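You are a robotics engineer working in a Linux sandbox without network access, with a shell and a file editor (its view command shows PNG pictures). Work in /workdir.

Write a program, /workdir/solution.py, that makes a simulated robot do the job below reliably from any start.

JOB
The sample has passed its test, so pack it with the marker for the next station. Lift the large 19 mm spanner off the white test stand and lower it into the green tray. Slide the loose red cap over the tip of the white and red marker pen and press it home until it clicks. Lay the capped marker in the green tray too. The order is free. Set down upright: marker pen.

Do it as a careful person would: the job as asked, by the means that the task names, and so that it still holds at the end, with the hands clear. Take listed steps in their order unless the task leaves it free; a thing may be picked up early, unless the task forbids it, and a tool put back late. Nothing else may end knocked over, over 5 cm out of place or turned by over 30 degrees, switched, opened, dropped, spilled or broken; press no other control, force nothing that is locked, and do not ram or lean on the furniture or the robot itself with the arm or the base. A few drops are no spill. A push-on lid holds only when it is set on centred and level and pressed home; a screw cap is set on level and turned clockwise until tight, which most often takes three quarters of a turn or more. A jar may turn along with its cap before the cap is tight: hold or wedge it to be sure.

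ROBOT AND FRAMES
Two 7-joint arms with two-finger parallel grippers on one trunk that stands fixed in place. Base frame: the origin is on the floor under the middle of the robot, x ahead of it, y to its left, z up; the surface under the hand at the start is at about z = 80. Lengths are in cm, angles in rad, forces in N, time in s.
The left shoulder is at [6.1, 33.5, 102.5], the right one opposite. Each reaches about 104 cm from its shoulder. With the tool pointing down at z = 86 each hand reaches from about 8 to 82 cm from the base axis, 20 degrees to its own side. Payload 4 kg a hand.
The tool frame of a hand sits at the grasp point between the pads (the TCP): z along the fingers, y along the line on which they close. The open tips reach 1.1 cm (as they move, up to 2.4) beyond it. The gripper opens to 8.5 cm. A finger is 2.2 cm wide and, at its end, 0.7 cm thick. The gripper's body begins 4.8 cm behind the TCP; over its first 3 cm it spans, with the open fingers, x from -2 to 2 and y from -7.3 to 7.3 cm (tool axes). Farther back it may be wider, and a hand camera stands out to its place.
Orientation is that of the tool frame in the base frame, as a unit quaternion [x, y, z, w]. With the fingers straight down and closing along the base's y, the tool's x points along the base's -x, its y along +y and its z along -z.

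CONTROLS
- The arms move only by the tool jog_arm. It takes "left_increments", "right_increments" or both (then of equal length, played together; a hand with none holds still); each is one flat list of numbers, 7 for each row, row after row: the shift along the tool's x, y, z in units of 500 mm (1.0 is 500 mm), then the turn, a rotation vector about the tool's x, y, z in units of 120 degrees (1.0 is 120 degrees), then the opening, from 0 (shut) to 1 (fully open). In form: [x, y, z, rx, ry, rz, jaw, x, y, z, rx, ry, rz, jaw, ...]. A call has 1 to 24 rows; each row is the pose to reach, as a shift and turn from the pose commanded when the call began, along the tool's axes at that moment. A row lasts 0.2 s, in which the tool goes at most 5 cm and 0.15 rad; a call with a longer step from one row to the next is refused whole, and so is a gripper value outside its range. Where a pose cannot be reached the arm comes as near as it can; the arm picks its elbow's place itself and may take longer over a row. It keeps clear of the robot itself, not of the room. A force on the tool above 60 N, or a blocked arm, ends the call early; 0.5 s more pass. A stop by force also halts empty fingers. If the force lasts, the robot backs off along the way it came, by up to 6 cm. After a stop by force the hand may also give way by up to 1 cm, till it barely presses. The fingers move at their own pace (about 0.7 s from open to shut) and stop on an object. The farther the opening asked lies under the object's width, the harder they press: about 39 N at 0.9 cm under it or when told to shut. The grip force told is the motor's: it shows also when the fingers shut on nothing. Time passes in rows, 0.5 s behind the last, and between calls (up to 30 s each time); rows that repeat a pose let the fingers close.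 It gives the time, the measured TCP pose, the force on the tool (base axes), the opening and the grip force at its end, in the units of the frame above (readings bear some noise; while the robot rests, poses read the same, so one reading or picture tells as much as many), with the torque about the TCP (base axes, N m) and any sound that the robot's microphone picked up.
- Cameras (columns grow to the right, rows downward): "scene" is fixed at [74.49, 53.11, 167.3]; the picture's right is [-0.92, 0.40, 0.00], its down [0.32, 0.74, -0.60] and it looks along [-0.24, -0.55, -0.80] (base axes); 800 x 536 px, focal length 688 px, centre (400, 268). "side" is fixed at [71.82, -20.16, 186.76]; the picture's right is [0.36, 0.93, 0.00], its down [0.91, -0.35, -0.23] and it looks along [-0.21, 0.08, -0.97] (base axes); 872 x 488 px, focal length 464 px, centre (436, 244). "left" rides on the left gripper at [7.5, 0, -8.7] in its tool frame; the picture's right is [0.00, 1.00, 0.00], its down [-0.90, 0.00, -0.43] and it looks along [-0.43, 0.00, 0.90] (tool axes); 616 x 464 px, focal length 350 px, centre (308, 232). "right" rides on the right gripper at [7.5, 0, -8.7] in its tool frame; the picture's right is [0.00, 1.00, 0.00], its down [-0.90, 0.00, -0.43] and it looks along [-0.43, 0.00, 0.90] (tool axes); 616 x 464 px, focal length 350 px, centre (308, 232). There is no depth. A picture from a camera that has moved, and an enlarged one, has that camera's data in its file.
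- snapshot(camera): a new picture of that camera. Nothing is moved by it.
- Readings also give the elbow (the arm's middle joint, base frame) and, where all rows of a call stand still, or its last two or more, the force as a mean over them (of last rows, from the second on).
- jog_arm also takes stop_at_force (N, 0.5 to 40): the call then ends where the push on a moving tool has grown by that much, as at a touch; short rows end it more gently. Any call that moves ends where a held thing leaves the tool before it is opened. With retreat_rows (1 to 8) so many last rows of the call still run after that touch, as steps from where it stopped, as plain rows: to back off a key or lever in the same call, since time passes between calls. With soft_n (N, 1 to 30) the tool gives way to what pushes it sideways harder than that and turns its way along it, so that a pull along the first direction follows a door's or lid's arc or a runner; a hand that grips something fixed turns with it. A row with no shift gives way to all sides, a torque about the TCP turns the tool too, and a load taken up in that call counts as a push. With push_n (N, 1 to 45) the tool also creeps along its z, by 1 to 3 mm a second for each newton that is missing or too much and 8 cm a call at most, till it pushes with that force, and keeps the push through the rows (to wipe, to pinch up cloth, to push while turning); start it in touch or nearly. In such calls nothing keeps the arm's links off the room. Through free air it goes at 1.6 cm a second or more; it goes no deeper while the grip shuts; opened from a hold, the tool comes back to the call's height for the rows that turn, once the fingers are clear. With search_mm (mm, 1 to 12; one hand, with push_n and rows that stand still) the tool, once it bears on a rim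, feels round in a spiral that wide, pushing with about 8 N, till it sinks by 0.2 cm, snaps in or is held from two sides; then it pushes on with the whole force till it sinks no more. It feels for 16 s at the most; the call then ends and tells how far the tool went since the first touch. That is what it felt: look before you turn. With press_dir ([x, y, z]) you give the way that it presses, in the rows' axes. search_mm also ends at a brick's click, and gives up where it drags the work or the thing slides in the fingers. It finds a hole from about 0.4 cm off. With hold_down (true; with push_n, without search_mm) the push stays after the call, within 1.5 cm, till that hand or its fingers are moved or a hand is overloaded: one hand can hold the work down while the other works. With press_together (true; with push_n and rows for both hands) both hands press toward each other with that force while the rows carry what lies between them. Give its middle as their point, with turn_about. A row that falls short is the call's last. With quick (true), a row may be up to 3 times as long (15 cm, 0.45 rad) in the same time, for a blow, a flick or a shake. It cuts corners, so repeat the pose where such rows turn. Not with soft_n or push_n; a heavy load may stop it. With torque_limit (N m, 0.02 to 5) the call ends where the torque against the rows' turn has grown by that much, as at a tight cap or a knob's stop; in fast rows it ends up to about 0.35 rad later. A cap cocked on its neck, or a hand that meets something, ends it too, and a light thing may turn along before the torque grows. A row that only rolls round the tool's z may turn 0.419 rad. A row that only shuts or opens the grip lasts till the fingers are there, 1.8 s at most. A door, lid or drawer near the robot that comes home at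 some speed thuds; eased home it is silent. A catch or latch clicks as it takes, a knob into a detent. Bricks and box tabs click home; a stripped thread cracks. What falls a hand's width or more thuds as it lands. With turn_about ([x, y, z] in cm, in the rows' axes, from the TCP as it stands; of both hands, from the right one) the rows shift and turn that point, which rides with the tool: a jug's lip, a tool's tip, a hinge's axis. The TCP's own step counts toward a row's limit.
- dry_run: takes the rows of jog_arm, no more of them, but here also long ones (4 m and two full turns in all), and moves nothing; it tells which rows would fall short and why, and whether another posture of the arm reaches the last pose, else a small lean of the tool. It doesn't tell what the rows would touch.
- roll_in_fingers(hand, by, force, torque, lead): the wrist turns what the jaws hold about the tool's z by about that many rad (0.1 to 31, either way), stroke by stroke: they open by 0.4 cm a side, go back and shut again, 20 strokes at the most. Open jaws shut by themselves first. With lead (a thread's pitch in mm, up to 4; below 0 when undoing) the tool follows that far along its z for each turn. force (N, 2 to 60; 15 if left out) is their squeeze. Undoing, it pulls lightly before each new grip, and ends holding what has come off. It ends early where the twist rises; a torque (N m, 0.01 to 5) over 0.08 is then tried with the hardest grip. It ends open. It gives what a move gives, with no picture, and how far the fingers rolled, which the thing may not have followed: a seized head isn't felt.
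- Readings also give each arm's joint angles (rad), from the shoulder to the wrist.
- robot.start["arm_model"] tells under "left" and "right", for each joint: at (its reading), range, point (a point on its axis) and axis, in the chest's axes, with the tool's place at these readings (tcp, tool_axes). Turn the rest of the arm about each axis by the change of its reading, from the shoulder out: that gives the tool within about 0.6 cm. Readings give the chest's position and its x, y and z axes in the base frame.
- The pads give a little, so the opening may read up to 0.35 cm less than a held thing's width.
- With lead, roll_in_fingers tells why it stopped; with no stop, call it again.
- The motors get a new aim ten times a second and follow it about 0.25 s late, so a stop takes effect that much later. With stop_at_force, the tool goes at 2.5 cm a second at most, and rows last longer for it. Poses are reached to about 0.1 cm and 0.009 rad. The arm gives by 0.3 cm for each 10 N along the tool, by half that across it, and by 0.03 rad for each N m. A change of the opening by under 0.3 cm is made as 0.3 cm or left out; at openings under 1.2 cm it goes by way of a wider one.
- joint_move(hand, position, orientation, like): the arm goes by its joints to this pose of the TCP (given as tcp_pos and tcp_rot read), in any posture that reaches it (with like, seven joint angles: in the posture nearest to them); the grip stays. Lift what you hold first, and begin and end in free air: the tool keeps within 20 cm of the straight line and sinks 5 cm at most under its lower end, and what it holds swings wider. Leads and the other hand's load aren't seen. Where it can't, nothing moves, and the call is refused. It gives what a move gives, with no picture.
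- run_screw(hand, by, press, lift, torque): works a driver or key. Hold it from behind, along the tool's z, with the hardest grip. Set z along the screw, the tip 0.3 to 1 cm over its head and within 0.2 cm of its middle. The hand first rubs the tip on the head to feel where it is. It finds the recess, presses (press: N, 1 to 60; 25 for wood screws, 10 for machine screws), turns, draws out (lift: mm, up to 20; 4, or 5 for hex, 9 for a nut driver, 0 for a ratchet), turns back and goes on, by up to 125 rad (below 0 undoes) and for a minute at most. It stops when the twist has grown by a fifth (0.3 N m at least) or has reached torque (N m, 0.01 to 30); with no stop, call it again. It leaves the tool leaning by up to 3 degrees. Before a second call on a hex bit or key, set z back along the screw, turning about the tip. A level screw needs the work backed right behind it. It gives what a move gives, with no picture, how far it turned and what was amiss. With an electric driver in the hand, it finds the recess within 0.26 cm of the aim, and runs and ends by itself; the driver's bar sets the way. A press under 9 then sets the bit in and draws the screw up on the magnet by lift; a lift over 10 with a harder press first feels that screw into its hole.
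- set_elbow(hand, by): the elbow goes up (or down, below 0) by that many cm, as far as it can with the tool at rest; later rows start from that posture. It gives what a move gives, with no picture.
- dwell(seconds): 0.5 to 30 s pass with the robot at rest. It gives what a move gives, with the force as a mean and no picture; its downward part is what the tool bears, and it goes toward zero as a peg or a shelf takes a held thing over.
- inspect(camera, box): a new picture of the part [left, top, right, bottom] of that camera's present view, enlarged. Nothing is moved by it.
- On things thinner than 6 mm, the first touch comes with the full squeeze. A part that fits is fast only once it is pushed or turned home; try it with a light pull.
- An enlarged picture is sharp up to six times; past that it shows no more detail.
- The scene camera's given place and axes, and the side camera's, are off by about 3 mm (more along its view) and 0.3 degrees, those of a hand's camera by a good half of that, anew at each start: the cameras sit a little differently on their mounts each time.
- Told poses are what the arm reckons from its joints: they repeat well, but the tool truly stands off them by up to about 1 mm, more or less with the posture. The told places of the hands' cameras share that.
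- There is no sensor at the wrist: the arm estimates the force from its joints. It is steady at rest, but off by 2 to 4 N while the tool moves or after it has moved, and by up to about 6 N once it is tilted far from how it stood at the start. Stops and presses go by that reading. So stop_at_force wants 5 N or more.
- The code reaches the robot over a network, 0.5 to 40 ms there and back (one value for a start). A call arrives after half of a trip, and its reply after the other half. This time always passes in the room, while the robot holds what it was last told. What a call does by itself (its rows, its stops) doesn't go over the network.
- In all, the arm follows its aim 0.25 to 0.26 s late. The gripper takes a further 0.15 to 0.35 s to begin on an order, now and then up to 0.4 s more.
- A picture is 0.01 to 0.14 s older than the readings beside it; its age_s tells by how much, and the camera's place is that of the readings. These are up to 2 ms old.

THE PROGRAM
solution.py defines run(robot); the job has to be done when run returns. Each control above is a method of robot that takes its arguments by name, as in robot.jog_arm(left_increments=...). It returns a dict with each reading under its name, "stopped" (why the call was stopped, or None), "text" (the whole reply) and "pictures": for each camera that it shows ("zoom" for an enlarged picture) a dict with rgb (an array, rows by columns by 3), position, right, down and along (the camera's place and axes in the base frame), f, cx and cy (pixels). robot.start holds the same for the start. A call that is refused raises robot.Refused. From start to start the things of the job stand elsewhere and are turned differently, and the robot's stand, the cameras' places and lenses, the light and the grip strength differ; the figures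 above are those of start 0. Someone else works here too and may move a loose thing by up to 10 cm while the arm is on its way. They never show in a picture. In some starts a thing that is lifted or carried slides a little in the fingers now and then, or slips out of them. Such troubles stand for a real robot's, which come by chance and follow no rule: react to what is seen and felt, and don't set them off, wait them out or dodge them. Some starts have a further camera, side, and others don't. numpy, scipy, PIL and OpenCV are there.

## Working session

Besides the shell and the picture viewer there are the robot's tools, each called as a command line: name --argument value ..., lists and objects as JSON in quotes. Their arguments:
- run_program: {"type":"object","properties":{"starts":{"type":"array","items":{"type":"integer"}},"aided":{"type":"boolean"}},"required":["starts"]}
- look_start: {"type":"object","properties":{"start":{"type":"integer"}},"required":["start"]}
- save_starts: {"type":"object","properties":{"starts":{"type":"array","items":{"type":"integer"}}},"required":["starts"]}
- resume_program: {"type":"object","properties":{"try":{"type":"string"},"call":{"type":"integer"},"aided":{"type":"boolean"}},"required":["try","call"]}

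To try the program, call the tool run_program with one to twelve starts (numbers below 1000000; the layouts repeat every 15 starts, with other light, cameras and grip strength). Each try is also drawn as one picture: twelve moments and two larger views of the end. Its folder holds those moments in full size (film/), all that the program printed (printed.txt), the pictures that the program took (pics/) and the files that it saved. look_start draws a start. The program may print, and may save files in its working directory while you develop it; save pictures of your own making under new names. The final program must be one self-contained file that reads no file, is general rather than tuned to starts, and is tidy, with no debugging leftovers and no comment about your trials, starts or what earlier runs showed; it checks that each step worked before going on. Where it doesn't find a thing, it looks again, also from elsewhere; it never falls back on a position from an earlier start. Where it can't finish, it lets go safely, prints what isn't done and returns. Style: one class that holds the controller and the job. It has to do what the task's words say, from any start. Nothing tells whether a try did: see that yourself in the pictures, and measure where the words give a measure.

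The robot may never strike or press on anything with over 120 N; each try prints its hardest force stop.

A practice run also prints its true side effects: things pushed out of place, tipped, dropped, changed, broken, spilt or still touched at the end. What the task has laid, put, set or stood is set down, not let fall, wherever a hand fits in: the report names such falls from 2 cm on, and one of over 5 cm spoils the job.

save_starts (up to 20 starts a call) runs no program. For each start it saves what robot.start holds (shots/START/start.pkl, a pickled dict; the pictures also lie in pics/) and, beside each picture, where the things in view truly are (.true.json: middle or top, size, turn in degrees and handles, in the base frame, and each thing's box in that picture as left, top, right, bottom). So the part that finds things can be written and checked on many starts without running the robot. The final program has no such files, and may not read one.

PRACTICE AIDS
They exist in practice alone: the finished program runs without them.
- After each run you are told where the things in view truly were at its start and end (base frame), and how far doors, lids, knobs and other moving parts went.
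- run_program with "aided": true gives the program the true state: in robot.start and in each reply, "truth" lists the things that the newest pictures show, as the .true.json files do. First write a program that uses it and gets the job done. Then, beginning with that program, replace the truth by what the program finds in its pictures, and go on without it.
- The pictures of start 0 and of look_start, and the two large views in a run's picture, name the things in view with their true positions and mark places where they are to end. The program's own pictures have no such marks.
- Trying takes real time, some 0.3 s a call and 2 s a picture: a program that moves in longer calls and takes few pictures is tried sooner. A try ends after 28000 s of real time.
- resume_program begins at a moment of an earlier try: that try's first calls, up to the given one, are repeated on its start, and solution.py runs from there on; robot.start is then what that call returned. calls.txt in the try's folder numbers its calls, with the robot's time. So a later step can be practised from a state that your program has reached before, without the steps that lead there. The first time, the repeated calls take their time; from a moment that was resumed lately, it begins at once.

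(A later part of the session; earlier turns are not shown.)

run_program --starts '[300,301,302,303,304,305,306,307,308,309,310,311]'

```text
start 300: the program ran to its end; ended at 181 s after 114 calls; force stops 0; side effects: none; picture: runs/036_start300/film.png
truly, at the start (base frame, cm): spanner middle [78.2, -27.9, 85.6], turned -82.0 degrees; pass tray top [56.3, 21.8, 80.4], turned 8.0 degrees; marker pen middle [61.9, -6.9, 80.9], turned -90.0 degrees; pass tray middle [56.3, 21.8, 83.0], turned 8.0 degrees; marker cap middle [55.9, -17.0, 82.2], turned -90.0 degrees; bottle cap middle [65.2, -33.0, 88.8], turned -123.0 degrees; bottle cap middle [64.7, -38.0, 88.8], turned -98.0 degrees; stop key middle [73.7, 5.0, 87.9], slid to -0.0 (shut 0.0, open 0.2); nickel electrolyte bottle middle [65.2, -33.0, 84.7], turned -123.0 degrees; list key middle [73.5, 1.3, 87.9], slid to -0.0 (shut 0.0, open 0.2); save key middle [73.4, 5.0, 85.7], slid to -0.0 (shut 0.0, open 0.2); start key middle [73.3, 3.1, 85.7], slid to -0.0 (shut 0.0, open 0.2); mode key middle [73.3, 1.3, 85.7], slid to -0.0 (shut 0.0, open 0.2); chrome electrolyte bottle middle [64.7, -38.0, 84.7], turned -98.0 degrees; end point knob middle [72.5, -1.8, 86.3], turned to 0.0 degrees (shut -60.0, open 60.0); left tilt foot middle [73.4, 15.5, 81.9], turned to -0.0 degrees (shut 0.0, open 95.0)
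truly, at the end (base frame, cm): spanner middle [56.2, 22.0, 80.9], turned -25.0 degrees; pass tray top [56.3, 21.8, 80.4], turned 8.0 degrees; marker pen middle [65.1, 29.4, 86.3], turned 72.0 degrees; bottle cap middle [64.7, -38.0, 88.8], turned -98.0 degrees; marker cap middle [65.0, 29.3, 91.4], turned -73.0 degrees; bottle cap middle [65.2, -33.0, 88.8], turned -123.0 degrees; chrome electrolyte bottle middle [64.7, -38.0, 84.7], turned -98.0 degrees; nickel electrolyte bottle middle [65.2, -33.0, 84.7], turned -123.0 degrees; water beaker middle [64.0, -43.3, 83.1], turned -138.0 degrees; test cell middle [81.3, -30.4, 97.1], slid to -0.2 (shut -0.2, open 0.4); waste beaker middle [63.5, -49.6, 83.1], turned -140.0 degrees; test head middle [87.0, -28.6, 101.9], slid to 9.0 (shut 0.0, open 10.0); pass tray middle [56.3, 21.8, 83.0], turned 8.0 degrees; rubber pad middle [77.6, -28.8, 84.5], turned -90.0 degrees; left tilt foot middle [73.4, 15.5, 81.9], turned to -0.0 degrees (shut 0.0, open 95.0); test stand middle [84.2, -24.7, 94.4], turned -90.0 degrees
truly, parts that move: stop key slides from 0 (shut) to 2 (open) mm: -0 at the start, -0 to -0 on the way, -0 at the end; list key slides from 0 (shut) to 2 (open) mm: -0 at the start, -0 to -0 on the way, -0 at the end; save key slides from 0 (shut) to 2 (open) mm: -0 at the start, -0 to -0 on the way, -0 at the end; start key slides from 0 (shut) to 2 (open) mm: -0 at the start, -0 to -0 on the way, -0 at the end; mode key slides from 0 (shut) to 2 (open) mm: -0 at the start, -0 to -0 on the way, -0 at the end; end point knob turns from -60 (shut) to 60 (open) degrees: 0 at the start, 0 to 0 on the way, 0 at the end; left tilt foot turns from 0 (shut) to 95 (open) degrees: -0 at the start, -0 to -0 on the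 way, -0 at the end; balance knob turns from -120 (shut) to 120 (open) degrees: 0 at the start, 0 to 0 on the way, 0 at the end
Done.

start 301: the program ran to its end; ended at 331 s after 212 calls; force stops 0; side effects: none; picture: runs/036_start301/film.png
truly, at the start (base frame, cm): spanner middle [83.2, -17.9, 85.6], turned -82.0 degrees; pass tray top [69.2, 46.3, 80.4], turned -10.0 degrees; marker pen middle [66.9, 3.1, 80.9], turned -90.0 degrees; handwheel middle [62.4, -70.0, 100.9], turned to -0.0 degrees (shut -1350.0, open 1560.0); anvil middle [62.8, -70.0, 112.9], slid to -0.0 (shut -3.0, open 3.5); load lever middle [66.6, -83.9, 94.2], turned to -0.0 degrees (shut 0.0, open 60.0); waste beaker middle [68.5, -39.6, 83.1], turned -140.0 degrees; marker cap middle [60.9, -7.0, 82.2], turned -90.0 degrees; stop key middle [78.7, 15.0, 87.9], slid to -0.0 (shut 0.0, open 0.2); water beaker middle [69.0, -33.4, 83.1], turned -138.0 degrees; list key middle [78.5, 11.3, 87.9], slid to -0.0 (shut 0.0, open 0.2)
truly, at the end (base frame, cm): spanner middle [69.1, 46.3, 80.9], turned 22.0 degrees; pass tray top [69.3, 46.3, 80.4], turned -10.0 degrees; marker pen middle [60.8, 54.0, 86.3], turned -84.0 degrees; marker cap middle [60.8, 54.2, 91.4], turned -177.0 degrees; bottle cap middle [69.7, -28.0, 88.8], turned -98.0 degrees; waste beaker middle [68.5, -39.6, 83.1], turned -140.0 degrees; bottle cap middle [70.2, -23.0, 88.8], turned -123.0 degrees; water beaker middle [69.0, -33.4, 83.1], turned -138.0 degrees; chrome electrolyte bottle middle [69.7, -28.0, 84.7], turned -98.0 degrees; pass tray middle [69.3, 46.3, 83.0], turned -10.0 degrees; anvil middle [62.8, -70.0, 112.9], slid to -0.0 (shut -3.0, open 3.5); handwheel middle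 [62.4, -70.0, 100.9], turned to -0.0 degrees (shut -1350.0, open 1560.0); nickel electrolyte bottle middle [70.2, -23.0, 84.7], turned -123.0 degrees; test cell middle [86.3, -20.4, 97.1], slid to -0.2 (shut -0.2, open 0.4); left tilt foot middle [78.4, 25.5, 81.9], turned to -0.0 degrees (shut 0.0, open 95.0); rubber pad middle [82.6, -18.8, 84.5], turned -90.0 degrees
truly, parts that move: handwheel turns from -1350 (shut) to 1560 (open) degrees: -0 at the start, -0 to -0 on the way, -0 at the end; anvil slides from -30 (shut) to 35 (open) mm: -0 at the start, -0 to -0 on the way, -0 at the end; load lever turns from 0 (shut) to 60 (open) degrees: -0 at the start, -0 to -0 on the way, -0 at the end; stop key slides from 0 (shut) to 2 (open) mm: -0 at the start, -0 to -0 on the way, -0 at the end; list key slides from 0 (shut) to 2 (open) mm: -0 at the start, -0 to -0 on the way, -0 at the end; end point knob turns from -60 (shut) to 60 (open) degrees: 0 at the start, 0 to 0 on the way, 0 at the end; start key slides from 0 (shut) to 2 (open) mm: -0 at the start, -0 to -0 on the way, -0 at the end; mode key slides from 0 (shut) to 2 (open) mm: -0 at the start, -0 to -0 on the way, -0 at the end
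Setback: the spanner slipped out of the left hand.
Setback: the spanner slipped out of the left hand.
Setback: the spanner slipped out of the left hand.
Done.

start 302: the program ran to its end; ended at 318 s after 211 calls; force stops 0; side effects: none; picture: runs/036_start302/film.png
truly, at the start (base frame, cm): spanner middle [78.2, -27.9, 85.6], turned -82.0 degrees; pass tray top [55.9, 22.0, 80.4], turned -10.0 degrees; marker pen middle [61.9, -6.9, 80.9], turned -90.0 degrees; bottle cap middle [65.2, -33.0, 88.8], turned -123.0 degrees; bottle cap middle [64.7, -38.0, 88.8], turned -98.0 degrees; pass tray middle [55.9, 22.0, 83.0], turned -10.0 degrees; marker cap middle [55.9, -17.0, 82.2], turned -90.0 degrees; nickel electrolyte bottle middle [65.2, -33.0, 84.7], turned -123.0 degrees; chrome electrolyte bottle middle [64.7, -38.0, 84.7], turned -98.0 degrees; water beaker middle [64.0, -43.4, 83.1], turned -138.0 degrees; stop key middle [73.7, 5.0, 87.9], slid to -0.0 (shut 0.0, open 0.2); list key middle [73.5, 1.3, 87.9], slid to -0.0 (shut 0.0, open 0.2); save key middle [73.4, 5.0, 85.7], slid to -0.0 (shut 0.0, open 0.2); start key middle [73.3, 3.1, 85.7], slid to -0.0 (shut 0.0, open 0.2); end point knob middle [72.5, -1.9, 86.3], turned to 0.0 degrees (shut -60.0, open 60.0); mode key middle [73.3, 1.3, 85.7], slid to -0.0 (shut 0.0, open 0.2)
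truly, at the end (base frame, cm): spanner middle [56.2, 22.2, 80.9], turned -158.0 degrees; pass tray top [55.9, 22.0, 80.4], turned -10.0 degrees; marker pen middle [64.4, 14.3, 86.3], turned 56.0 degrees; bottle cap middle [64.7, -38.0, 88.8], turned -98.0 degrees; bottle cap middle [65.2, -33.0, 88.8], turned -123.0 degrees; chrome electrolyte bottle middle [64.7, -38.0, 84.7], turned -98.0 degrees; nickel electrolyte bottle middle [65.2, -33.0, 84.7], turned -123.0 degrees; water beaker middle [64.0, -43.4, 83.1], turned -138.0 degrees; test cell middle [81.3, -30.4, 97.1], slid to -0.2 (shut -0.2, open 0.4); waste beaker middle [63.5, -49.6, 83.1], turned -140.0 degrees; marker cap middle [64.3, 14.4, 91.4], turned -140.0 degrees; test head middle [87.0, -28.7, 101.9], slid to 9.0 (shut 0.0, open 10.0); pass tray middle [55.9, 22.0, 83.0], turned -10.0 degrees; rubber pad middle [77.5, -28.8, 84.5], turned -90.0 degrees; left tilt foot middle [73.4, 15.5, 81.9], turned to -0.0 degrees (shut 0.0, open 95.0); test stand middle [84.1, -24.7, 94.4], turned -90.0 degrees
truly, parts that move: stop key slides from 0 (shut) to 2 (open) mm: -0 at the start, -0 to -0 on the way, -0 at the end; list key slides from 0 (shut) to 2 (open) mm: -0 at the start, -0 to -0 on the way, -0 at the end; save key slides from 0 (shut) to 2 (open) mm: -0 at the start, -0 to -0 on the way, -0 at the end; start key slides from 0 (shut) to 2 (open) mm: -0 at the start, -0 to -0 on the way, -0 at the end; end point knob turns from -60 (shut) to 60 (open) degrees: 0 at the start, 0 to 0 on the way, 0 at the end; mode key slides from 0 (shut) to 2 (open) mm: -0 at the start, -0 to -0 on the way, -0 at the end; left tilt foot turns from 0 (shut) to 95 (open) degrees: -0 at the start, -0 to -0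 on the way, -0 at the end; test cell slides from -2 (shut) to 4 (open) mm: -2 at the start, -2 to -2 on the way, -2 at the end
Setback: the cap slipped out of the left hand.
Setback: the left arm didn't get there (stopped in row 2 (left hand): the arm was blocked (arm near the robot's body); the commanded pose is now the measured one).
Setback: the left arm didn't get there (stopped in row 2 (left hand): the arm was blocked (arm near the robot's body); the commanded pose is now the measured one).
Setback: the left arm didn't get there (stopped in row 2 (left hand): the arm was blocked (arm near the robot's body); the commanded pose is now the measured one).
Setback: the spanner slipped out of the left hand.
Done.

start 303: the program ran to its end; ended at 244 s after 154 calls; force stops 0; side effects: none; picture: runs/036_start303/film.png
truly, at the start (base frame, cm): spanner middle [78.2, -17.9, 85.6], turned -82.0 degrees; pass tray top [55.9, 38.4, 80.4], turned -71.0 degrees; marker pen middle [61.9, 3.1, 80.9], turned -90.0 degrees; bottle cap middle [65.2, -23.0, 88.8], turned -123.0 degrees; bottle cap middle [64.7, -28.0, 88.8], turned -98.0 degrees; marker cap middle [55.9, -7.0, 82.2], turned -90.0 degrees; nickel electrolyte bottle middle [65.2, -23.0, 84.7], turned -123.0 degrees; chrome electrolyte bottle middle [64.7, -28.0, 84.7], turned -98.0 degrees; pass tray middle [55.9, 38.4, 83.0], turned -71.0 degrees; water beaker middle [64.0, -33.3, 83.1], turned -138.0 degrees; waste beaker middle [63.5, -39.6, 83.1], turned -140.0 degrees; stop key middle [73.7, 15.0, 87.9], slid to -0.0 (shut 0.0, open 0.2); test cell middle [81.3, -20.4, 97.1], slid to -0.2 (shut -0.2, open 0.4); list key middle [73.5, 11.3, 87.9], slid to -0.0 (shut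 0.0, open 0.2); save key middle [73.4, 15.0, 85.7], slid to -0.0 (shut 0.0, open 0.2); start key middle [73.3, 13.1, 85.7], slid to -0.0 (shut 0.0, open 0.2)
truly, at the end (base frame, cm): spanner middle [56.1, 38.4, 80.9], turned -39.0 degrees; pass tray top [55.9, 38.4, 80.4], turned -71.0 degrees; marker pen middle [58.6, 49.5, 86.3], turned 11.0 degrees; marker cap middle [58.6, 49.7, 91.4], turned 170.0 degrees; bottle cap middle [64.7, -28.0, 88.8], turned -98.0 degrees; bottle cap middle [65.2, -23.0, 88.8], turned -123.0 degrees; waste beaker middle [63.5, -39.6, 83.1], turned -140.0 degrees; pass tray middle [55.9, 38.4, 83.0], turned -71.0 degrees; water beaker middle [64.0, -33.3, 83.1], turned -138.0 degrees; chrome electrolyte bottle middle [64.7, -28.0, 84.7], turned -98.0 degrees; anvil middle [57.8, -70.0, 112.9], slid to -0.0 (shut -3.0, open 3.5); nickel electrolyte bottle middle [65.2, -23.0, 84.7], turned -123.0 degrees; handwheel middle [57.4, -70.0, 100.9], turned to -0.0 degrees (shut -1350.0, open 1560.0); test cell middle [81.3, -20.4, 97.1], slid to -0.2 (shut -0.2, open 0.4); left tilt foot middle [73.4, 25.5, 81.9], turned to -0.0 degrees (shut 0.0, open 95.0); stop key middle [73.7, 15.0, 87.9], slid to -0.0 (shut 0.0, open 0.2)
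truly, parts that move: stop key slides from 0 (shut) to 2 (open) mm: -0 at the start, -0 to -0 on the way, -0 at the end; test cell slides from -2 (shut) to 4 (open) mm: -2 at the start, -2 to -2 on the way, -2 at the end; list key slides from 0 (shut) to 2 (open) mm: -0 at the start, -0 to -0 on the way, -0 at the end; save key slides from 0 (shut) to 2 (open) mm: -0 at the start, -0 to -0 on the way, -0 at the end; start key slides from 0 (shut) to 2 (open) mm: -0 at the start, -0 to -0 on the way, -0 at the end; end point knob turns from -60 (shut) to 60 (open) degrees: 0 at the start, 0 to 0 on the way, 0 at the end; mode key slides from 0 (shut) to 2 (open) mm: -0 at the start, -0 to -0 on the way, -0 at the end; balance knob turns from -120 (shut) to 120 (open) degrees: 0 at the start, 0 to 0 on the way, 0 at the end
Done.

start 304: the program ran to its end; ended at 222 s after 137 calls; force stops 0; side effects: none; picture: runs/036_start304/film.png
truly, at the start (base frame, cm): spanner middle [78.2, -22.9, 85.6], turned -82.0 degrees; pass tray top [53.2, 24.9, 80.4], turned 90.0 degrees; marker pen middle [61.9, -1.9, 80.9], turned -90.0 degrees; bottle cap middle [65.2, -28.0, 88.8], turned -123.0 degrees; bottle cap middle [64.7, -33.0, 88.8], turned -98.0 degrees; nickel electrolyte bottle middle [65.2, -28.0, 84.7], turned -123.0 degrees; marker cap middle [55.9, -12.0, 82.2], turned -90.0 degrees; chrome electrolyte bottle middle [64.7, -33.0, 84.7], turned -98.0 degrees; water beaker middle [64.0, -38.4, 83.1], turned -138.0 degrees; waste beaker middle [63.5, -44.6, 83.1], turned -140.0 degrees; pass tray middle [53.2, 24.9, 83.0], turned 90.0 degrees; test cell middle [81.3, -25.4, 97.1], slid to -0.2 (shut -0.2, open 0.4); rubber pad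 middle [77.5, -23.8, 84.5], turned -90.0 degrees; stop key middle [73.7, 10.0, 87.9], slid to -0.0 (shut 0.0, open 0.2); balance knob middle [72.4, -3.3, 86.5], turned to 0.0 degrees (shut -120.0, open 120.0); list key middle [73.5, 6.3, 87.9], slid to -0.0 (shut 0.0, open 0.2)
truly, at the end (base frame, cm): spanner middle [52.9, 25.2, 80.9], turned -57.0 degrees; pass tray top [53.2, 24.9, 80.4], turned 90.0 degrees; marker pen middle [59.0, 34.4, 86.3], turned -41.0 degrees; marker cap middle [59.0, 34.5, 91.4], turned 166.0 degrees; bottle cap middle [64.7, -33.0, 88.8], turned -98.0 degrees; bottle cap middle [65.2, -28.0, 88.8], turned -123.0 degrees; chrome electrolyte bottle middle [64.7, -33.0, 84.7], turned -98.0 degrees; water beaker middle [64.0, -38.4, 83.1], turned -138.0 degrees; waste beaker middle [63.5, -44.6, 83.1], turned -140.0 degrees; nickel electrolyte bottle middle [65.2, -28.0, 84.7], turned -123.0 degrees; test cell middle [81.3, -25.4, 97.1], slid to -0.2 (shut -0.2, open 0.4); pass tray middle [53.2, 24.9, 83.0], turned 90.0 degrees; test head middle [87.0, -23.7, 101.9], slid to 9.0 (shut 0.0, open 10.0); rubber pad middle [77.5, -23.8, 84.5], turned -90.0 degrees; anvil middle [57.8, -75.0, 112.9], slid to -0.0 (shut -3.0, open 3.5); left tilt foot middle [73.4, 20.5, 81.9], turned to -0.0 degrees (shut 0.0, open 95.0)
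truly, parts that move: test cell slides from -2 (shut) to 4 (open) mm: -2 at the start, -2 to -2 on the way, -2 at the end; stop key slides from 0 (shut) to 2 (open) mm: -0 at the start, -0 to -0 on the way, -0 at the end; balance knob turns from -120 (shut) to 120 (open) degrees: 0 at the start, 0 to 0 on the way, 0 at the end; list key slides from 0 (shut) to 2 (open) mm: -0 at the start, -0 to -0 on the way, -0 at the end; save key slides from 0 (shut) to 2 (open) mm: -0 at the start, -0 to -0 on the way, -0 at the end; start key slides from 0 (shut) to 2 (open) mm: -0 at the start, -0 to -0 on the way, -0 at the end; mode key slides from 0 (shut) to 2 (open) mm: -0 at the start, -0 to -0 on the way, -0 at the end; end point knob turns from -60 (shut) to 60 (open) degrees: 0 at the start, 0 to 0 on the way, 0 at the end
Done.

start 305: the program ran to its end; ended at 215 s after 137 calls; force stops 0; side effects: none; picture: runs/036_start305/film.png
truly, at the start (base frame, cm): spanner middle [78.2, -22.9, 85.6], turned -82.0 degrees; pass tray top [60.7, 17.7, 80.4], turned 91.0 degrees; marker pen middle [61.9, -1.9, 80.9], turned -90.0 degrees; bottle cap middle [65.2, -28.0, 88.8], turned -123.0 degrees; bottle cap middle [64.7, -33.0, 88.8], turned -98.0 degrees; marker cap middle [55.9, -12.0, 82.2], turned -90.0 degrees; nickel electrolyte bottle middle [65.2, -28.0, 84.7], turned -123.0 degrees; chrome electrolyte bottle middle [64.7, -33.0, 84.7], turned -98.0 degrees; water beaker middle [64.0, -38.4, 83.1], turned -138.0 degrees; pass tray middle [60.7, 17.7, 83.0], turned 91.0 degrees; test cell middle [81.3, -25.4, 97.1], slid to -0.2 (shut -0.2, open 0.4); waste beaker middle [63.5, -44.6, 83.1], turned -140.0 degrees; rubber pad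 middle [77.5, -23.8, 84.5], turned -90.0 degrees; balance knob middle [72.4, -3.3, 86.5], turned to 0.0 degrees (shut -120.0, open 120.0); stop key middle [73.7, 10.0, 87.9], slid to -0.0 (shut 0.0, open 0.2); reset button middle [72.4, -0.7, 86.0], slid to -0.0 (shut 0.0, open 0.2)
truly, at the end (base frame, cm): spanner middle [60.7, 17.5, 80.9], turned -121.0 degrees; pass tray top [60.7, 17.7, 80.4], turned 91.0 degrees; marker pen middle [54.2, 26.9, 86.3], turned -18.0 degrees; marker cap middle [54.1, 27.1, 91.4], turned -164.0 degrees; bottle cap middle [64.7, -33.0, 88.8], turned -98.0 degrees; bottle cap middle [65.2, -28.0, 88.8], turned -123.0 degrees; chrome electrolyte bottle middle [64.7, -33.0, 84.7], turned -98.0 degrees; water beaker middle [64.0, -38.4, 83.1], turned -138.0 degrees; waste beaker middle [63.5, -44.6, 83.1], turned -140.0 degrees; nickel electrolyte bottle middle [65.2, -28.0, 84.7], turned -123.0 degrees; test cell middle [81.3, -25.4, 97.1], slid to -0.2 (shut -0.2, open 0.4); test head middle [87.0, -23.7, 101.9], slid to 9.0 (shut 0.0, open 10.0); pass tray middle [60.7, 17.7, 83.0], turned 91.0 degrees; rubber pad middle [77.5, -23.8, 84.5], turned -90.0 degrees; anvil middle [57.8, -75.0, 112.9], slid to -0.0 (shut -3.0, open 3.5); left tilt foot middle [73.4, 20.5, 81.9], turned to -0.0 degrees (shut 0.0, open 95.0)
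truly, parts that move: test cell slides from -2 (shut) to 4 (open) mm: -2 at the start, -2 to -2 on the way, -2 at the end; balance knob turns from -120 (shut) to 120 (open) degrees: 0 at the start, 0 to 0 on the way, 0 at the end; stop key slides from 0 (shut) to 2 (open) mm: -0 at the start, -0 to -0 on the way, -0 at the end; reset button slides from 0 (shut) to 2 (open) mm: -0 at the start, -0 to -0 on the way, -0 at the end; list key slides from 0 (shut) to 2 (open) mm: -0 at the start, -0 to -0 on the way, -0 at the end; save key slides from 0 (shut) to 2 (open) mm: -0 at the start, -0 to -0 on the way, -0 at the end; start key slides from 0 (shut) to 2 (open) mm: -0 at the start, -0 to -0 on the way, -0 at the end; mode key slides from 0 (shut) to 2 (open) mm: -0 at the start, -0 to -0 on the way, -0 at the end
Done.

start 306: the program ran to its end; ended at 221 s after 140 calls; force stops 0; side effects: none; picture: runs/036_start306/film.png
truly, at the start (base frame, cm): spanner middle [83.2, -27.9, 85.6], turned -82.0 degrees; pass tray top [61.3, 13.9, 80.4], turned 68.0 degrees; marker pen middle [66.9, -6.9, 80.9], turned -90.0 degrees; marker cap middle [60.9, -17.0, 82.2], turned -90.0 degrees; bottle cap middle [70.2, -33.0, 88.8], turned -123.0 degrees; pass tray middle [61.3, 13.9, 83.0], turned 68.0 degrees; bottle cap middle [69.7, -38.0, 88.8], turned -98.0 degrees; nickel electrolyte bottle middle [70.2, -33.0, 84.7], turned -123.0 degrees
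truly, at the end (base frame, cm): spanner middle [61.4, 14.0, 80.9], turned -143.0 degrees; pass tray top [61.3, 13.9, 80.4], turned 68.0 degrees; marker pen middle [59.1, 25.0, 86.3], turned 40.0 degrees; marker cap middle [59.0, 25.1, 91.4], turned -126.0 degrees; bottle cap middle [69.7, -38.0, 88.8], turned -98.0 degrees; bottle cap middle [70.2, -33.0, 88.8], turned -123.0 degrees; chrome electrolyte bottle middle [69.7, -38.0, 84.7], turned -98.0 degrees; water beaker middle [69.0, -43.3, 83.1], turned -138.0 degrees; nickel electrolyte bottle middle [70.2, -33.0, 84.7], turned -123.0 degrees; waste beaker middle [68.5, -49.6, 83.1], turned -140.0 degrees; test cell middle [86.3, -30.4, 97.1], slid to -0.2 (shut -0.2, open 0.4); rubber pad middle [82.5, -28.8, 84.5], turned -90.0 degrees; test head middle [92.0, -28.6, 101.9], slid to 9.0 (shut 0.0, open 10.0); pass tray middle [61.3, 13.9, 83.0], turned 68.0 degrees; pipette plunger middle [81.0, 55.9, 81.5], slid to -0.0 (shut 0.0, open 1.5); anvil middle [62.8, -80.0, 112.9], slid to -0.0 (shut -3.0, open 3.5)
truly, parts that move: stop key slides from 0 (shut) to 2 (open) mm: -0 at the start, -0 to -0 on the way, -0 at the end; list key slides from 0 (shut) to 2 (open) mm: -0 at the start, -0 to -0 on the way, -0 at the end; save key slides from 0 (shut) to 2 (open) mm: -0 at the start, -0 to -0 on the way, -0 at the end; start key slides from 0 (shut) to 2 (open) mm: -0 at the start, -0 to -0 on the way, -0 at the end; mode key slides from 0 (shut) to 2 (open) mm: -0 at the start, -0 to -0 on the way, -0 at the end; end point knob turns from -60 (shut) to 60 (open) degrees: 0 at the start, 0 to 0 on the way, 0 at the end; left tilt foot turns from 0 (shut) to 95 (open) degrees: -0 at the start, -0 to -0 on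 the way, -0 at the end; balance knob turns from -120 (shut) to 120 (open) degrees: 0 at the start, 0 to 0 on the way, 0 at the end
Setback: the right arm didn't get there (out of reach).
Setback: the right arm didn't get there (out of reach).
Done.

start 307: the program ran to its end; ended at 223 s after 136 calls; force stops 0; side effects: none; picture: runs/036_start307/film.png
truly, at the start (base frame, cm): spanner middle [73.2, -22.9, 85.6], turned -82.0 degrees; pass tray top [62.6, 37.1, 80.4], turned -17.0 degrees; marker pen middle [56.9, -1.9, 80.9], turned -90.0 degrees; anvil middle [52.8, -75.0, 112.9], slid to -0.0 (shut -3.0, open 3.5); handwheel middle [52.4, -75.0, 100.9], turned to -0.0 degrees (shut -1350.0, open 1560.0); stop key middle [68.7, 10.0, 87.9], slid to -0.0 (shut 0.0, open 0.2); list key middle [68.5, 6.3, 87.9], slid to -0.0 (shut 0.0, open 0.2); save key middle [68.4, 10.0, 85.7], slid to -0.0 (shut 0.0, open 0.2); start key middle [68.3, 8.1, 85.7], slid to -0.0 (shut 0.0, open 0.2); mode key middle [68.3, 6.3, 85.7], slid to -0.0 (shut 0.0, open 0.2); end point knob middle [67.5, 3.1, 86.3], turned to 0.0 degrees (shut -60.0, open 60.0); left tilt foot middle [68.4, 20.5, 81.9], turned to -0.0 degrees (shut 0.0, open 95.0); pass tray middle [62.6, 37.1, 83.0], turned -17.0 degrees; waste beaker middle [58.5, -44.6, 83.1], turned -140.0 degrees; balance knob middle [67.4, -3.3, 86.5], turned to 0.0 degrees (shut -120.0, open 120.0); marker cap middle [50.9, -12.0, 82.2], turned -90.0 degrees
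truly, at the end (base frame, cm): spanner middle [62.5, 37.2, 80.9], turned 15.0 degrees; pass tray top [62.6, 37.1, 80.4], turned -17.0 degrees; marker pen middle [55.3, 46.0, 86.3], turned -17.0 degrees; marker cap middle [55.2, 46.1, 91.4], turned -151.0 degrees; bottle cap middle [59.7, -33.0, 88.8], turned -98.0 degrees; bottle cap middle [60.2, -28.0, 88.8], turned -123.0 degrees; chrome electrolyte bottle middle [59.7, -33.0, 84.7], turned -98.0 degrees; test cell middle [76.3, -25.4, 97.1], slid to -0.2 (shut -0.2, open 0.4); water beaker middle [59.0, -38.4, 83.1], turned -138.0 degrees; waste beaker middle [58.5, -44.6, 83.1], turned -140.0 degrees; nickel electrolyte bottle middle [60.2, -28.0, 84.7], turned -123.0 degrees; pass tray middle [62.6, 37.1, 83.0], turned -17.0 degrees; test head middle [82.0, -23.7, 101.9], slid to 9.0 (shut 0.0, open 10.0); rubber pad middle [72.5, -23.8, 84.5], turned -90.0 degrees; left tilt foot middle [68.4, 20.5, 81.9], turned to -0.0 degrees (shut 0.0, open 95.0); anvil middle [52.8, -75.0, 112.9], slid to -0.0 (shut -3.0, open 3.5)
truly, parts that move: anvil slides from -30 (shut) to 35 (open) mm: -0 at the start, -0 to -0 on the way, -0 at the end; handwheel turns from -1350 (shut) to 1560 (open) degrees: -0 at the start, -0 to -0 on the way, -0 at the end; stop key slides from 0 (shut) to 2 (open) mm: -0 at the start, -0 to -0 on the way, -0 at the end; list key slides from 0 (shut) to 2 (open) mm: -0 at the start, -0 to -0 on the way, -0 at the end; save key slides from 0 (shut) to 2 (open) mm: -0 at the start, -0 to -0 on the way, -0 at the end; start key slides from 0 (shut) to 2 (open) mm: -0 at the start, -0 to -0 on the way, -0 at the end; mode key slides from 0 (shut) to 2 (open) mm: -0 at the start, -0 to -0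 on the way, -0 at the end; end point knob turns from -60 (shut) to 60 (open) degrees: 0 at the start, 0 to 0 on the way, 0 at the end
Done.

start 308: the program ran to its end; ended at 230 s after 149 calls; force stops 0; side effects: none; picture: runs/036_start308/film.png
truly, at the start (base frame, cm): spanner middle [73.2, -27.9, 85.6], turned -82.0 degrees; pass tray top [51.6, 24.6, 80.4], turned -99.0 degrees; marker pen middle [56.9, -6.9, 80.9], turned -90.0 degrees; bottle cap middle [60.2, -33.0, 88.8], turned -123.0 degrees; bottle cap middle [59.7, -38.0, 88.8], turned -98.0 degrees; nickel electrolyte bottle middle [60.2, -33.0, 84.7], turned -123.0 degrees; marker cap middle [50.9, -17.0, 82.2], turned -90.0 degrees; chrome electrolyte bottle middle [59.7, -38.0, 84.7], turned -98.0 degrees; pass tray middle [51.6, 24.6, 83.0], turned -99.0 degrees; water beaker middle [59.0, -43.4, 83.1], turned -138.0 degrees; test cell middle [76.3, -30.4, 97.1], slid to -0.2 (shut -0.2, open 0.4); waste beaker middle [58.5, -49.6, 83.1], turned -140.0 degrees; stop key middle [68.7, 5.0, 87.9], slid to -0.0 (shut 0.0, open 0.2); save key middle [68.4, 5.0, 85.7], slid to -0.0 (shut 0.0, open 0.2); list key middle [68.5, 1.3, 87.9], slid to -0.0 (shut 0.0, open 0.2); rubber pad middle [72.5, -28.8, 84.5], turned -90.0 degrees
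truly, at the end (base frame, cm): spanner middle [52.3, 25.3, 80.9], turned -131.0 degrees; pass tray top [51.6, 24.6, 80.4], turned -99.0 degrees; marker pen middle [47.5, 34.9, 86.3], turned -1.0 degrees; bottle cap middle [59.7, -38.0, 88.8], turned -98.0 degrees; marker cap middle [47.5, 35.0, 91.4], turned -142.0 degrees; bottle cap middle [60.2, -33.0, 88.8], turned -123.0 degrees; test cell middle [76.3, -30.4, 97.1], slid to -0.2 (shut -0.2, open 0.4); chrome electrolyte bottle middle [59.7, -38.0, 84.7], turned -98.0 degrees; nickel electrolyte bottle middle [60.2, -33.0, 84.7], turned -123.0 degrees; water beaker middle [59.0, -43.4, 83.1], turned -138.0 degrees; test head middle [82.0, -28.7, 101.9], slid to 9.0 (shut 0.0, open 10.0); waste beaker middle [58.5, -49.6, 83.1], turned -140.0 degrees; rubber pad middle [72.5, -28.8, 84.5], turned -90.0 degrees; pass tray middle [51.6, 24.6, 83.0], turned -99.0 degrees; pipette plunger middle [71.0, 55.8, 81.5], slid to -0.0 (shut 0.0, open 1.5); test stand middle [79.1, -24.7, 94.4], turned -90.0 degrees
truly, parts that move: test cell slides from -2 (shut) to 4 (open) mm: -2 at the start, -2 to -2 on the way, -2 at the end; stop key slides from 0 (shut) to 2 (open) mm: -0 at the start, -0 to -0 on the way, -0 at the end; save key slides from 0 (shut) to 2 (open) mm: -0 at the start, -0 to -0 on the way, -0 at the end; list key slides from 0 (shut) to 2 (open) mm: -0 at the start, -0 to -0 on the way, -0 at the end; start key slides from 0 (shut) to 2 (open) mm: -0 at the start, -0 to -0 on the way, -0 at the end; mode key slides from 0 (shut) to 2 (open) mm: -0 at the start, -0 to -0 on the way, -0 at the end; end point knob turns from -60 (shut) to 60 (open) degrees: 0 at the start, 0 to 0 on the way, 0 at the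 end; left tilt foot turns from 0 (shut) to 95 (open) degrees: -0 at the start, -0 to -0 on the way, -0 at the end
Done.

start 309: the program ran to its end; ended at 224 s after 136 calls; force stops 0; side effects: none; picture: runs/036_start309/film.png
truly, at the start (base frame, cm): spanner middle [73.2, -27.9, 85.6], turned -82.0 degrees; pass tray top [57.5, 35.8, 80.4], turned -25.0 degrees; marker pen middle [56.9, -6.9, 80.9], turned -90.0 degrees; anvil middle [52.8, -80.0, 112.9], slid to -0.0 (shut -3.0, open 3.5); stop key middle [68.7, 5.0, 87.9], slid to -0.0 (shut 0.0, open 0.2); list key middle [68.5, 1.3, 87.9], slid to -0.0 (shut 0.0, open 0.2); save key middle [68.4, 5.0, 85.7], slid to -0.0 (shut 0.0, open 0.2); handwheel middle [52.4, -80.0, 100.9], turned to -0.0 degrees (shut -1350.0, open 1560.0); start key middle [68.3, 3.1, 85.7], slid to -0.0 (shut 0.0, open 0.2); mode key middle [68.3, 1.3, 85.7], slid to -0.0 (shut 0.0, open 0.2); end point knob middle [67.5, -1.8, 86.3], turned to 0.0 degrees (shut -60.0, open 60.0); left tilt foot middle [68.4, 15.5, 81.9], turned to -0.0 degrees (shut 0.0, open 95.0); balance knob middle [67.4, -8.3, 86.5], turned to 0.0 degrees (shut -120.0, open 120.0); marker cap middle [50.9, -17.0, 82.2], turned -90.0 degrees; pass tray middle [57.5, 35.8, 83.0], turned -25.0 degrees; right tilt foot middle [67.7, -9.3, 81.9], turned to -0.0 degrees (shut 0.0, open 95.0)
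truly, at the end (base frame, cm): spanner middle [57.5, 35.6, 80.9], turned 6.0 degrees; pass tray top [57.5, 35.8, 80.4], turned -25.0 degrees; marker pen middle [51.6, 45.3, 86.3], turned -8.0 degrees; marker cap middle [51.6, 45.4, 91.4], turned -145.0 degrees; bottle cap middle [59.7, -38.0, 88.8], turned -98.0 degrees; bottle cap middle [60.2, -33.0, 88.8], turned -123.0 degrees; test cell middle [76.3, -30.4, 97.1], slid to -0.2 (shut -0.2, open 0.4); chrome electrolyte bottle middle [59.7, -38.0, 84.7], turned -98.0 degrees; nickel electrolyte bottle middle [60.2, -33.0, 84.7], turned -123.0 degrees; water beaker middle [59.0, -43.3, 83.1], turned -138.0 degrees; pass tray middle [57.5, 35.8, 83.0], turned -25.0 degrees; test head middle [82.0, -28.6, 101.9], slid to 9.0 (shut 0.0, open 10.0); waste beaker middle [58.5, -49.6, 83.1], turned -140.0 degrees; rubber pad middle [72.5, -28.8, 84.5], turned -90.0 degrees; pipette plunger middle [71.0, 55.9, 81.5], slid to -0.0 (shut 0.0, open 1.5); test stand middle [79.2, -24.7, 94.4], turned -90.0 degrees
truly, parts that move: anvil slides from -30 (shut) to 35 (open) mm: -0 at the start, -0 to -0 on the way, -0 at the end; stop key slides from 0 (shut) to 2 (open) mm: -0 at the start, -0 to -0 on the way, -0 at the end; list key slides from 0 (shut) to 2 (open) mm: -0 at the start, -0 to -0 on the way, -0 at the end; save key slides from 0 (shut) to 2 (open) mm: -0 at the start, -0 to -0 on the way, -0 at the end; handwheel turns from -1350 (shut) to 1560 (open) degrees: -0 at the start, -0 to -0 on the way, -0 at the end; start key slides from 0 (shut) to 2 (open) mm: -0 at the start, -0 to -0 on the way, -0 at the end; mode key slides from 0 (shut) to 2 (open) mm: -0 at the start, -0 to -0 on the way, -0 at the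 end; end point knob turns from -60 (shut) to 60 (open) degrees: 0 at the start, 0 to 0 on the way, 0 at the end
Done.

start 310: the program ran to its end; ended at 220 s after 138 calls; force stops 0; side effects: none; picture: runs/036_start310/film.png
truly, at the start (base frame, cm): spanner middle [73.2, -27.9, 85.6], turned -82.0 degrees; pass tray top [52.2, 16.6, 80.4], turned 76.0 degrees; marker pen middle [56.9, -6.9, 80.9], turned -90.0 degrees; pass tray middle [52.2, 16.6, 83.0], turned 76.0 degrees; anvil middle [52.8, -80.0, 112.9], slid to -0.0 (shut -3.0, open 3.5); stop key middle [68.7, 5.0, 87.9], slid to -0.0 (shut 0.0, open 0.2); list key middle [68.5, 1.3, 87.9], slid to -0.0 (shut 0.0, open 0.2); save key middle [68.4, 5.0, 85.7], slid to -0.0 (shut 0.0, open 0.2); handwheel middle [52.4, -80.0, 100.9], turned to -0.0 degrees (shut -1350.0, open 1560.0); start key middle [68.3, 3.1, 85.7], slid to -0.0 (shut 0.0, open 0.2); mode key middle [68.3, 1.3, 85.7], slid to -0.0 (shut 0.0, open 0.2); end point knob middle [67.5, -1.9, 86.3], turned to 0.0 degrees (shut -60.0, open 60.0); left tilt foot middle [68.4, 15.5, 81.9], turned to -0.0 degrees (shut 0.0, open 95.0); balance knob middle [67.4, -8.3, 86.5], turned to 0.0 degrees (shut -120.0, open 120.0); marker cap middle [50.9, -17.0, 82.2], turned -90.0 degrees; right tilt foot middle [67.7, -9.3, 81.9], turned to -0.0 degrees (shut 0.0, open 95.0)
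truly, at the end (base frame, cm): spanner middle [52.3, 17.0, 80.9], turned -136.0 degrees; pass tray top [52.2, 16.6, 80.4], turned 76.0 degrees; marker pen middle [48.5, 27.6, 86.3], turned 6.0 degrees; bottle cap middle [59.7, -38.0, 88.8], turned -98.0 degrees; bottle cap middle [60.2, -33.0, 88.8], turned -123.0 degrees; marker cap middle [48.4, 27.7, 91.4], turned -133.0 degrees; test cell middle [76.3, -30.4, 97.1], slid to -0.2 (shut -0.2, open 0.4); chrome electrolyte bottle middle [59.7, -38.0, 84.7], turned -98.0 degrees; nickel electrolyte bottle middle [60.2, -33.0, 84.7], turned -123.0 degrees; water beaker middle [59.0, -43.4, 83.1], turned -138.0 degrees; test head middle [82.0, -28.7, 101.9], slid to 9.0 (shut 0.0, open 10.0); waste beaker middle [58.5, -49.6, 83.1], turned -140.0 degrees; rubber pad middle [72.5, -28.8, 84.5], turned -90.0 degrees; pipette plunger middle [71.0, 55.8, 81.5], slid to -0.0 (shut 0.0, open 1.5); pass tray middle [52.2, 16.6, 83.0], turned 76.0 degrees; test stand middle [79.1, -24.7, 94.4], turned -90.0 degrees
truly, parts that move: anvil slides from -30 (shut) to 35 (open) mm: -0 at the start, -0 to -0 on the way, -0 at the end; stop key slides from 0 (shut) to 2 (open) mm: -0 at the start, -0 to -0 on the way, -0 at the end; list key slides from 0 (shut) to 2 (open) mm: -0 at the start, -0 to -0 on the way, -0 at the end; save key slides from 0 (shut) to 2 (open) mm: -0 at the start, -0 to -0 on the way, -0 at the end; handwheel turns from -1350 (shut) to 1560 (open) degrees: -0 at the start, -0 to -0 on the way, -0 at the end; start key slides from 0 (shut) to 2 (open) mm: -0 at the start, -0 to -0 on the way, -0 at the end; mode key slides from 0 (shut) to 2 (open) mm: -0 at the start, -0 to -0 on the way, -0 at the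 end; end point knob turns from -60 (shut) to 60 (open) degrees: 0 at the start, 0 to 0 on the way, 0 at the end
Done.

start 311: the program ran to its end; ended at 183 s after 113 calls; force stops 0; side effects: none; picture: runs/036_start311/film.png
truly, at the start (base frame, cm): spanner middle [73.2, -22.9, 85.6], turned -82.0 degrees; pass tray top [50.9, 14.7, 80.4], turned -177.0 degrees; marker pen middle [56.9, -1.9, 80.9], turned -90.0 degrees; pass tray middle [50.9, 14.7, 83.0], turned -177.0 degrees; anvil middle [52.8, -75.0, 112.9], slid to -0.0 (shut -3.0, open 3.5); handwheel middle [52.4, -75.0, 100.9], turned to -0.0 degrees (shut -1350.0, open 1560.0); stop key middle [68.7, 10.0, 87.9], slid to -0.0 (shut 0.0, open 0.2); list key middle [68.5, 6.3, 87.9], slid to -0.0 (shut 0.0, open 0.2); end point knob middle [67.5, 3.1, 86.3], turned to 0.0 degrees (shut -60.0, open 60.0); save key middle [68.4, 10.0, 85.7], slid to -0.0 (shut 0.0, open 0.2); start key middle [68.3, 8.1, 85.7], slid to -0.0 (shut 0.0, open 0.2); mode key middle [68.3, 6.3, 85.7], slid to -0.0 (shut 0.0, open 0.2); reset button middle [67.4, -0.7, 86.0], slid to -0.0 (shut 0.0, open 0.2); balance knob middle [67.4, -3.3, 86.5], turned to 0.0 degrees (shut -120.0, open 120.0); marker cap middle [50.9, -12.0, 82.2], turned -90.0 degrees; left tilt foot middle [68.4, 20.5, 81.9], turned to -0.0 degrees (shut 0.0, open 95.0)
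truly, at the end (base frame, cm): spanner middle [50.8, 15.0, 80.9], turned -28.0 degrees; pass tray top [50.9, 14.7, 80.4], turned -177.0 degrees; marker pen middle [60.2, 21.1, 86.3], turned 35.0 degrees; bottle cap middle [59.7, -33.0, 88.8], turned -98.0 degrees; bottle cap middle [60.2, -28.0, 88.8], turned -123.0 degrees; marker cap middle [60.1, 21.2, 91.4], turned -102.0 degrees; chrome electrolyte bottle middle [59.7, -33.0, 84.7], turned -98.0 degrees; water beaker middle [59.0, -38.4, 83.1], turned -138.0 degrees; test cell middle [76.3, -25.4, 97.1], slid to -0.2 (shut -0.2, open 0.4); waste beaker middle [58.5, -44.6, 83.1], turned -140.0 degrees; nickel electrolyte bottle middle [60.2, -28.0, 84.7], turned -123.0 degrees; test head middle [82.0, -23.7, 101.9], slid to 9.0 (shut 0.0, open 10.0); rubber pad middle [72.5, -23.8, 84.5], turned -90.0 degrees; left tilt foot middle [68.4, 20.5, 81.9], turned to -0.0 degrees (shut 0.0, open 95.0); anvil middle [52.8, -75.0, 112.9], slid to -0.0 (shut -3.0, open 3.5); handwheel middle [52.4, -75.0, 100.9], turned to -0.0 degrees (shut -1350.0, open 1560.0)
truly, parts that move: anvil slides from -30 (shut) to 35 (open) mm: -0 at the start, -0 to -0 on the way, -0 at the end; handwheel turns from -1350 (shut) to 1560 (open) degrees: -0 at the start, -0 to -0 on the way, -0 at the end; stop key slides from 0 (shut) to 2 (open) mm: -0 at the start, -0 to -0 on the way, -0 at the end; list key slides from 0 (shut) to 2 (open) mm: -0 at the start, -0 to -0 on the way, -0 at the end; end point knob turns from -60 (shut) to 60 (open) degrees: 0 at the start, 0 to 0 on the way, 0 at the end; save key slides from 0 (shut) to 2 (open) mm: -0 at the start, -0 to -0 on the way, -0 at the end; start key slides from 0 (shut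) to 2 (open) mm: -0 at the start, -0 to -0 on the way, -0 at the end; mode key slides from 0 (shut) to 2 (open) mm: -0 at the start, -0 to -0 on the way, -0 at the end
Done.
```

View /workdir/runs/036_start302/film.png

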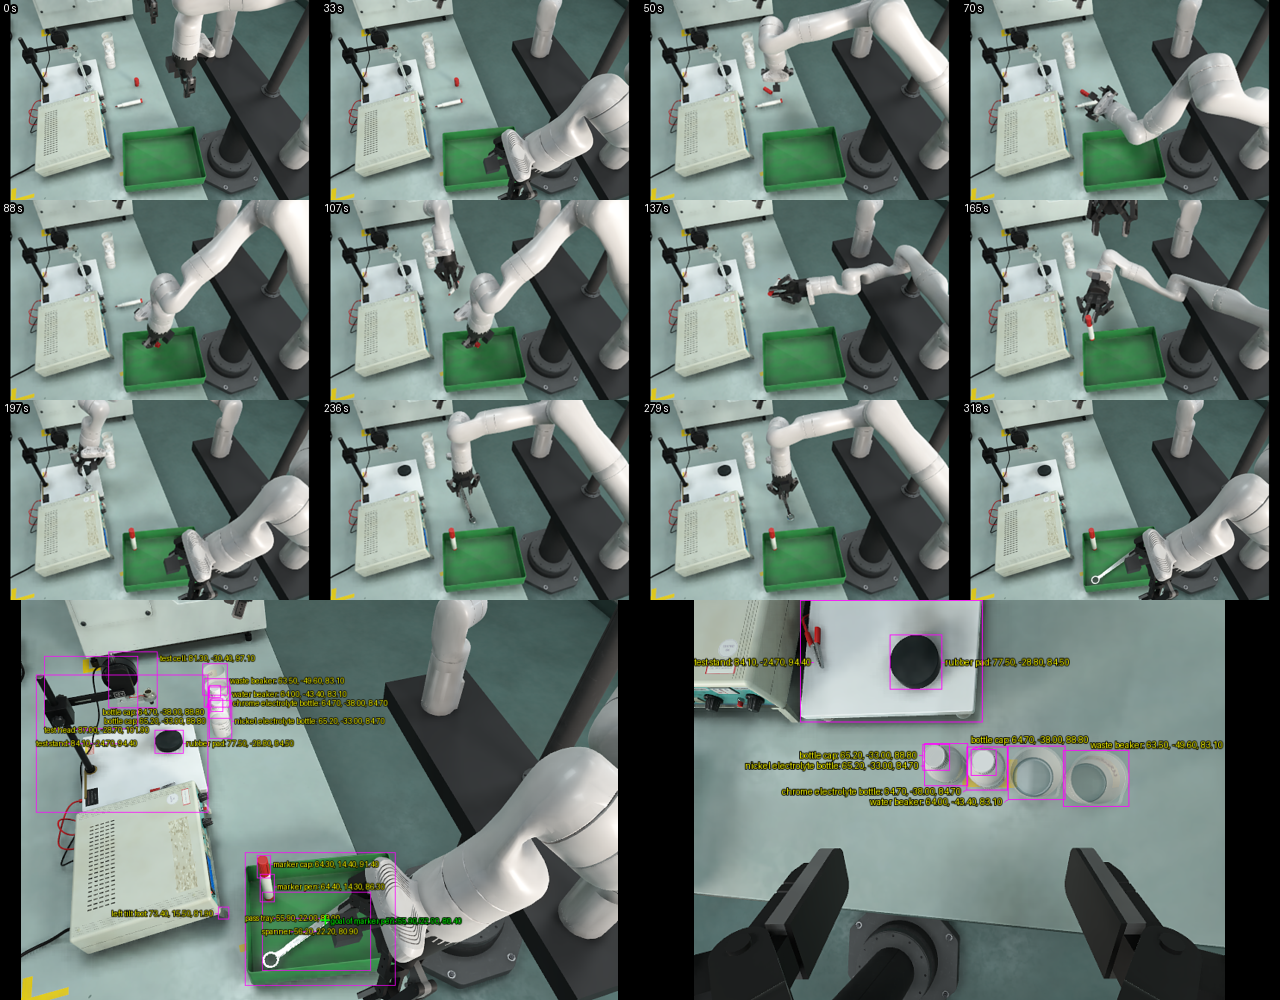

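View /workdir/runs/036_start301/film.png

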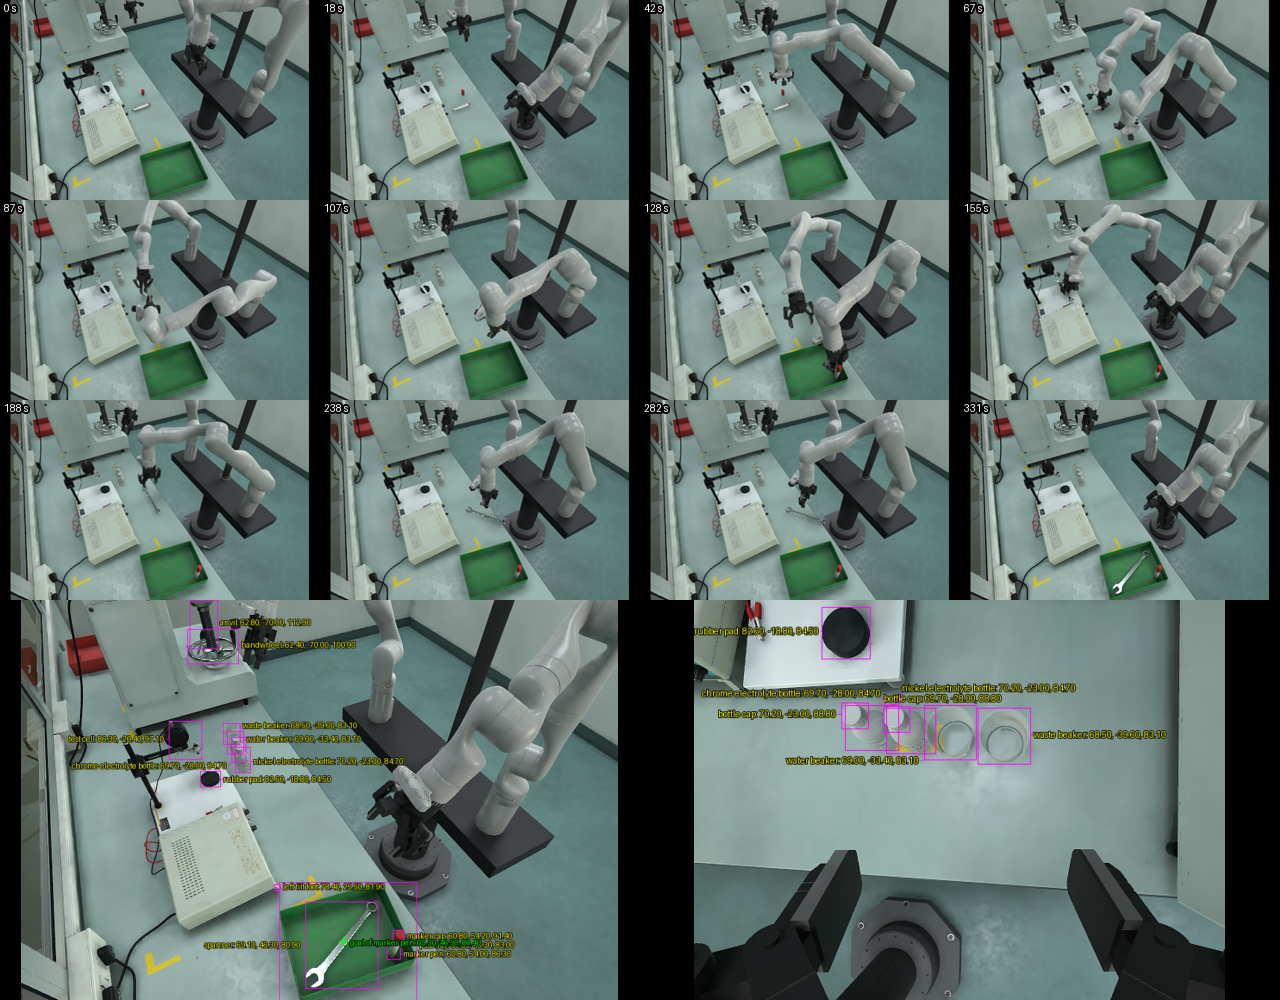

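```bash
cd /workdir; ls runs/036_start302; cut -c1-170 runs/036_start302/calls.txt | sed -n 1,215p | awk '{print substr($0,1,110)}' | head -5; grep -n -i "block\|slip\|left the\|thud" runs/036_start302/calls.txt | cut -c1-260; echo; grep -n -i "block\|slip\|left the\|thud" runs/036_start301/calls.txt | cut -c1-260
```

```text
calls.txt
film
film.png
pics
printed.txt
solution.py
1 0.3 s dry_run
2 5.2 s jog_arm
3 6.6 s jog_arm
4 6.6 s snapshot
5 6.7 s dry_run
```

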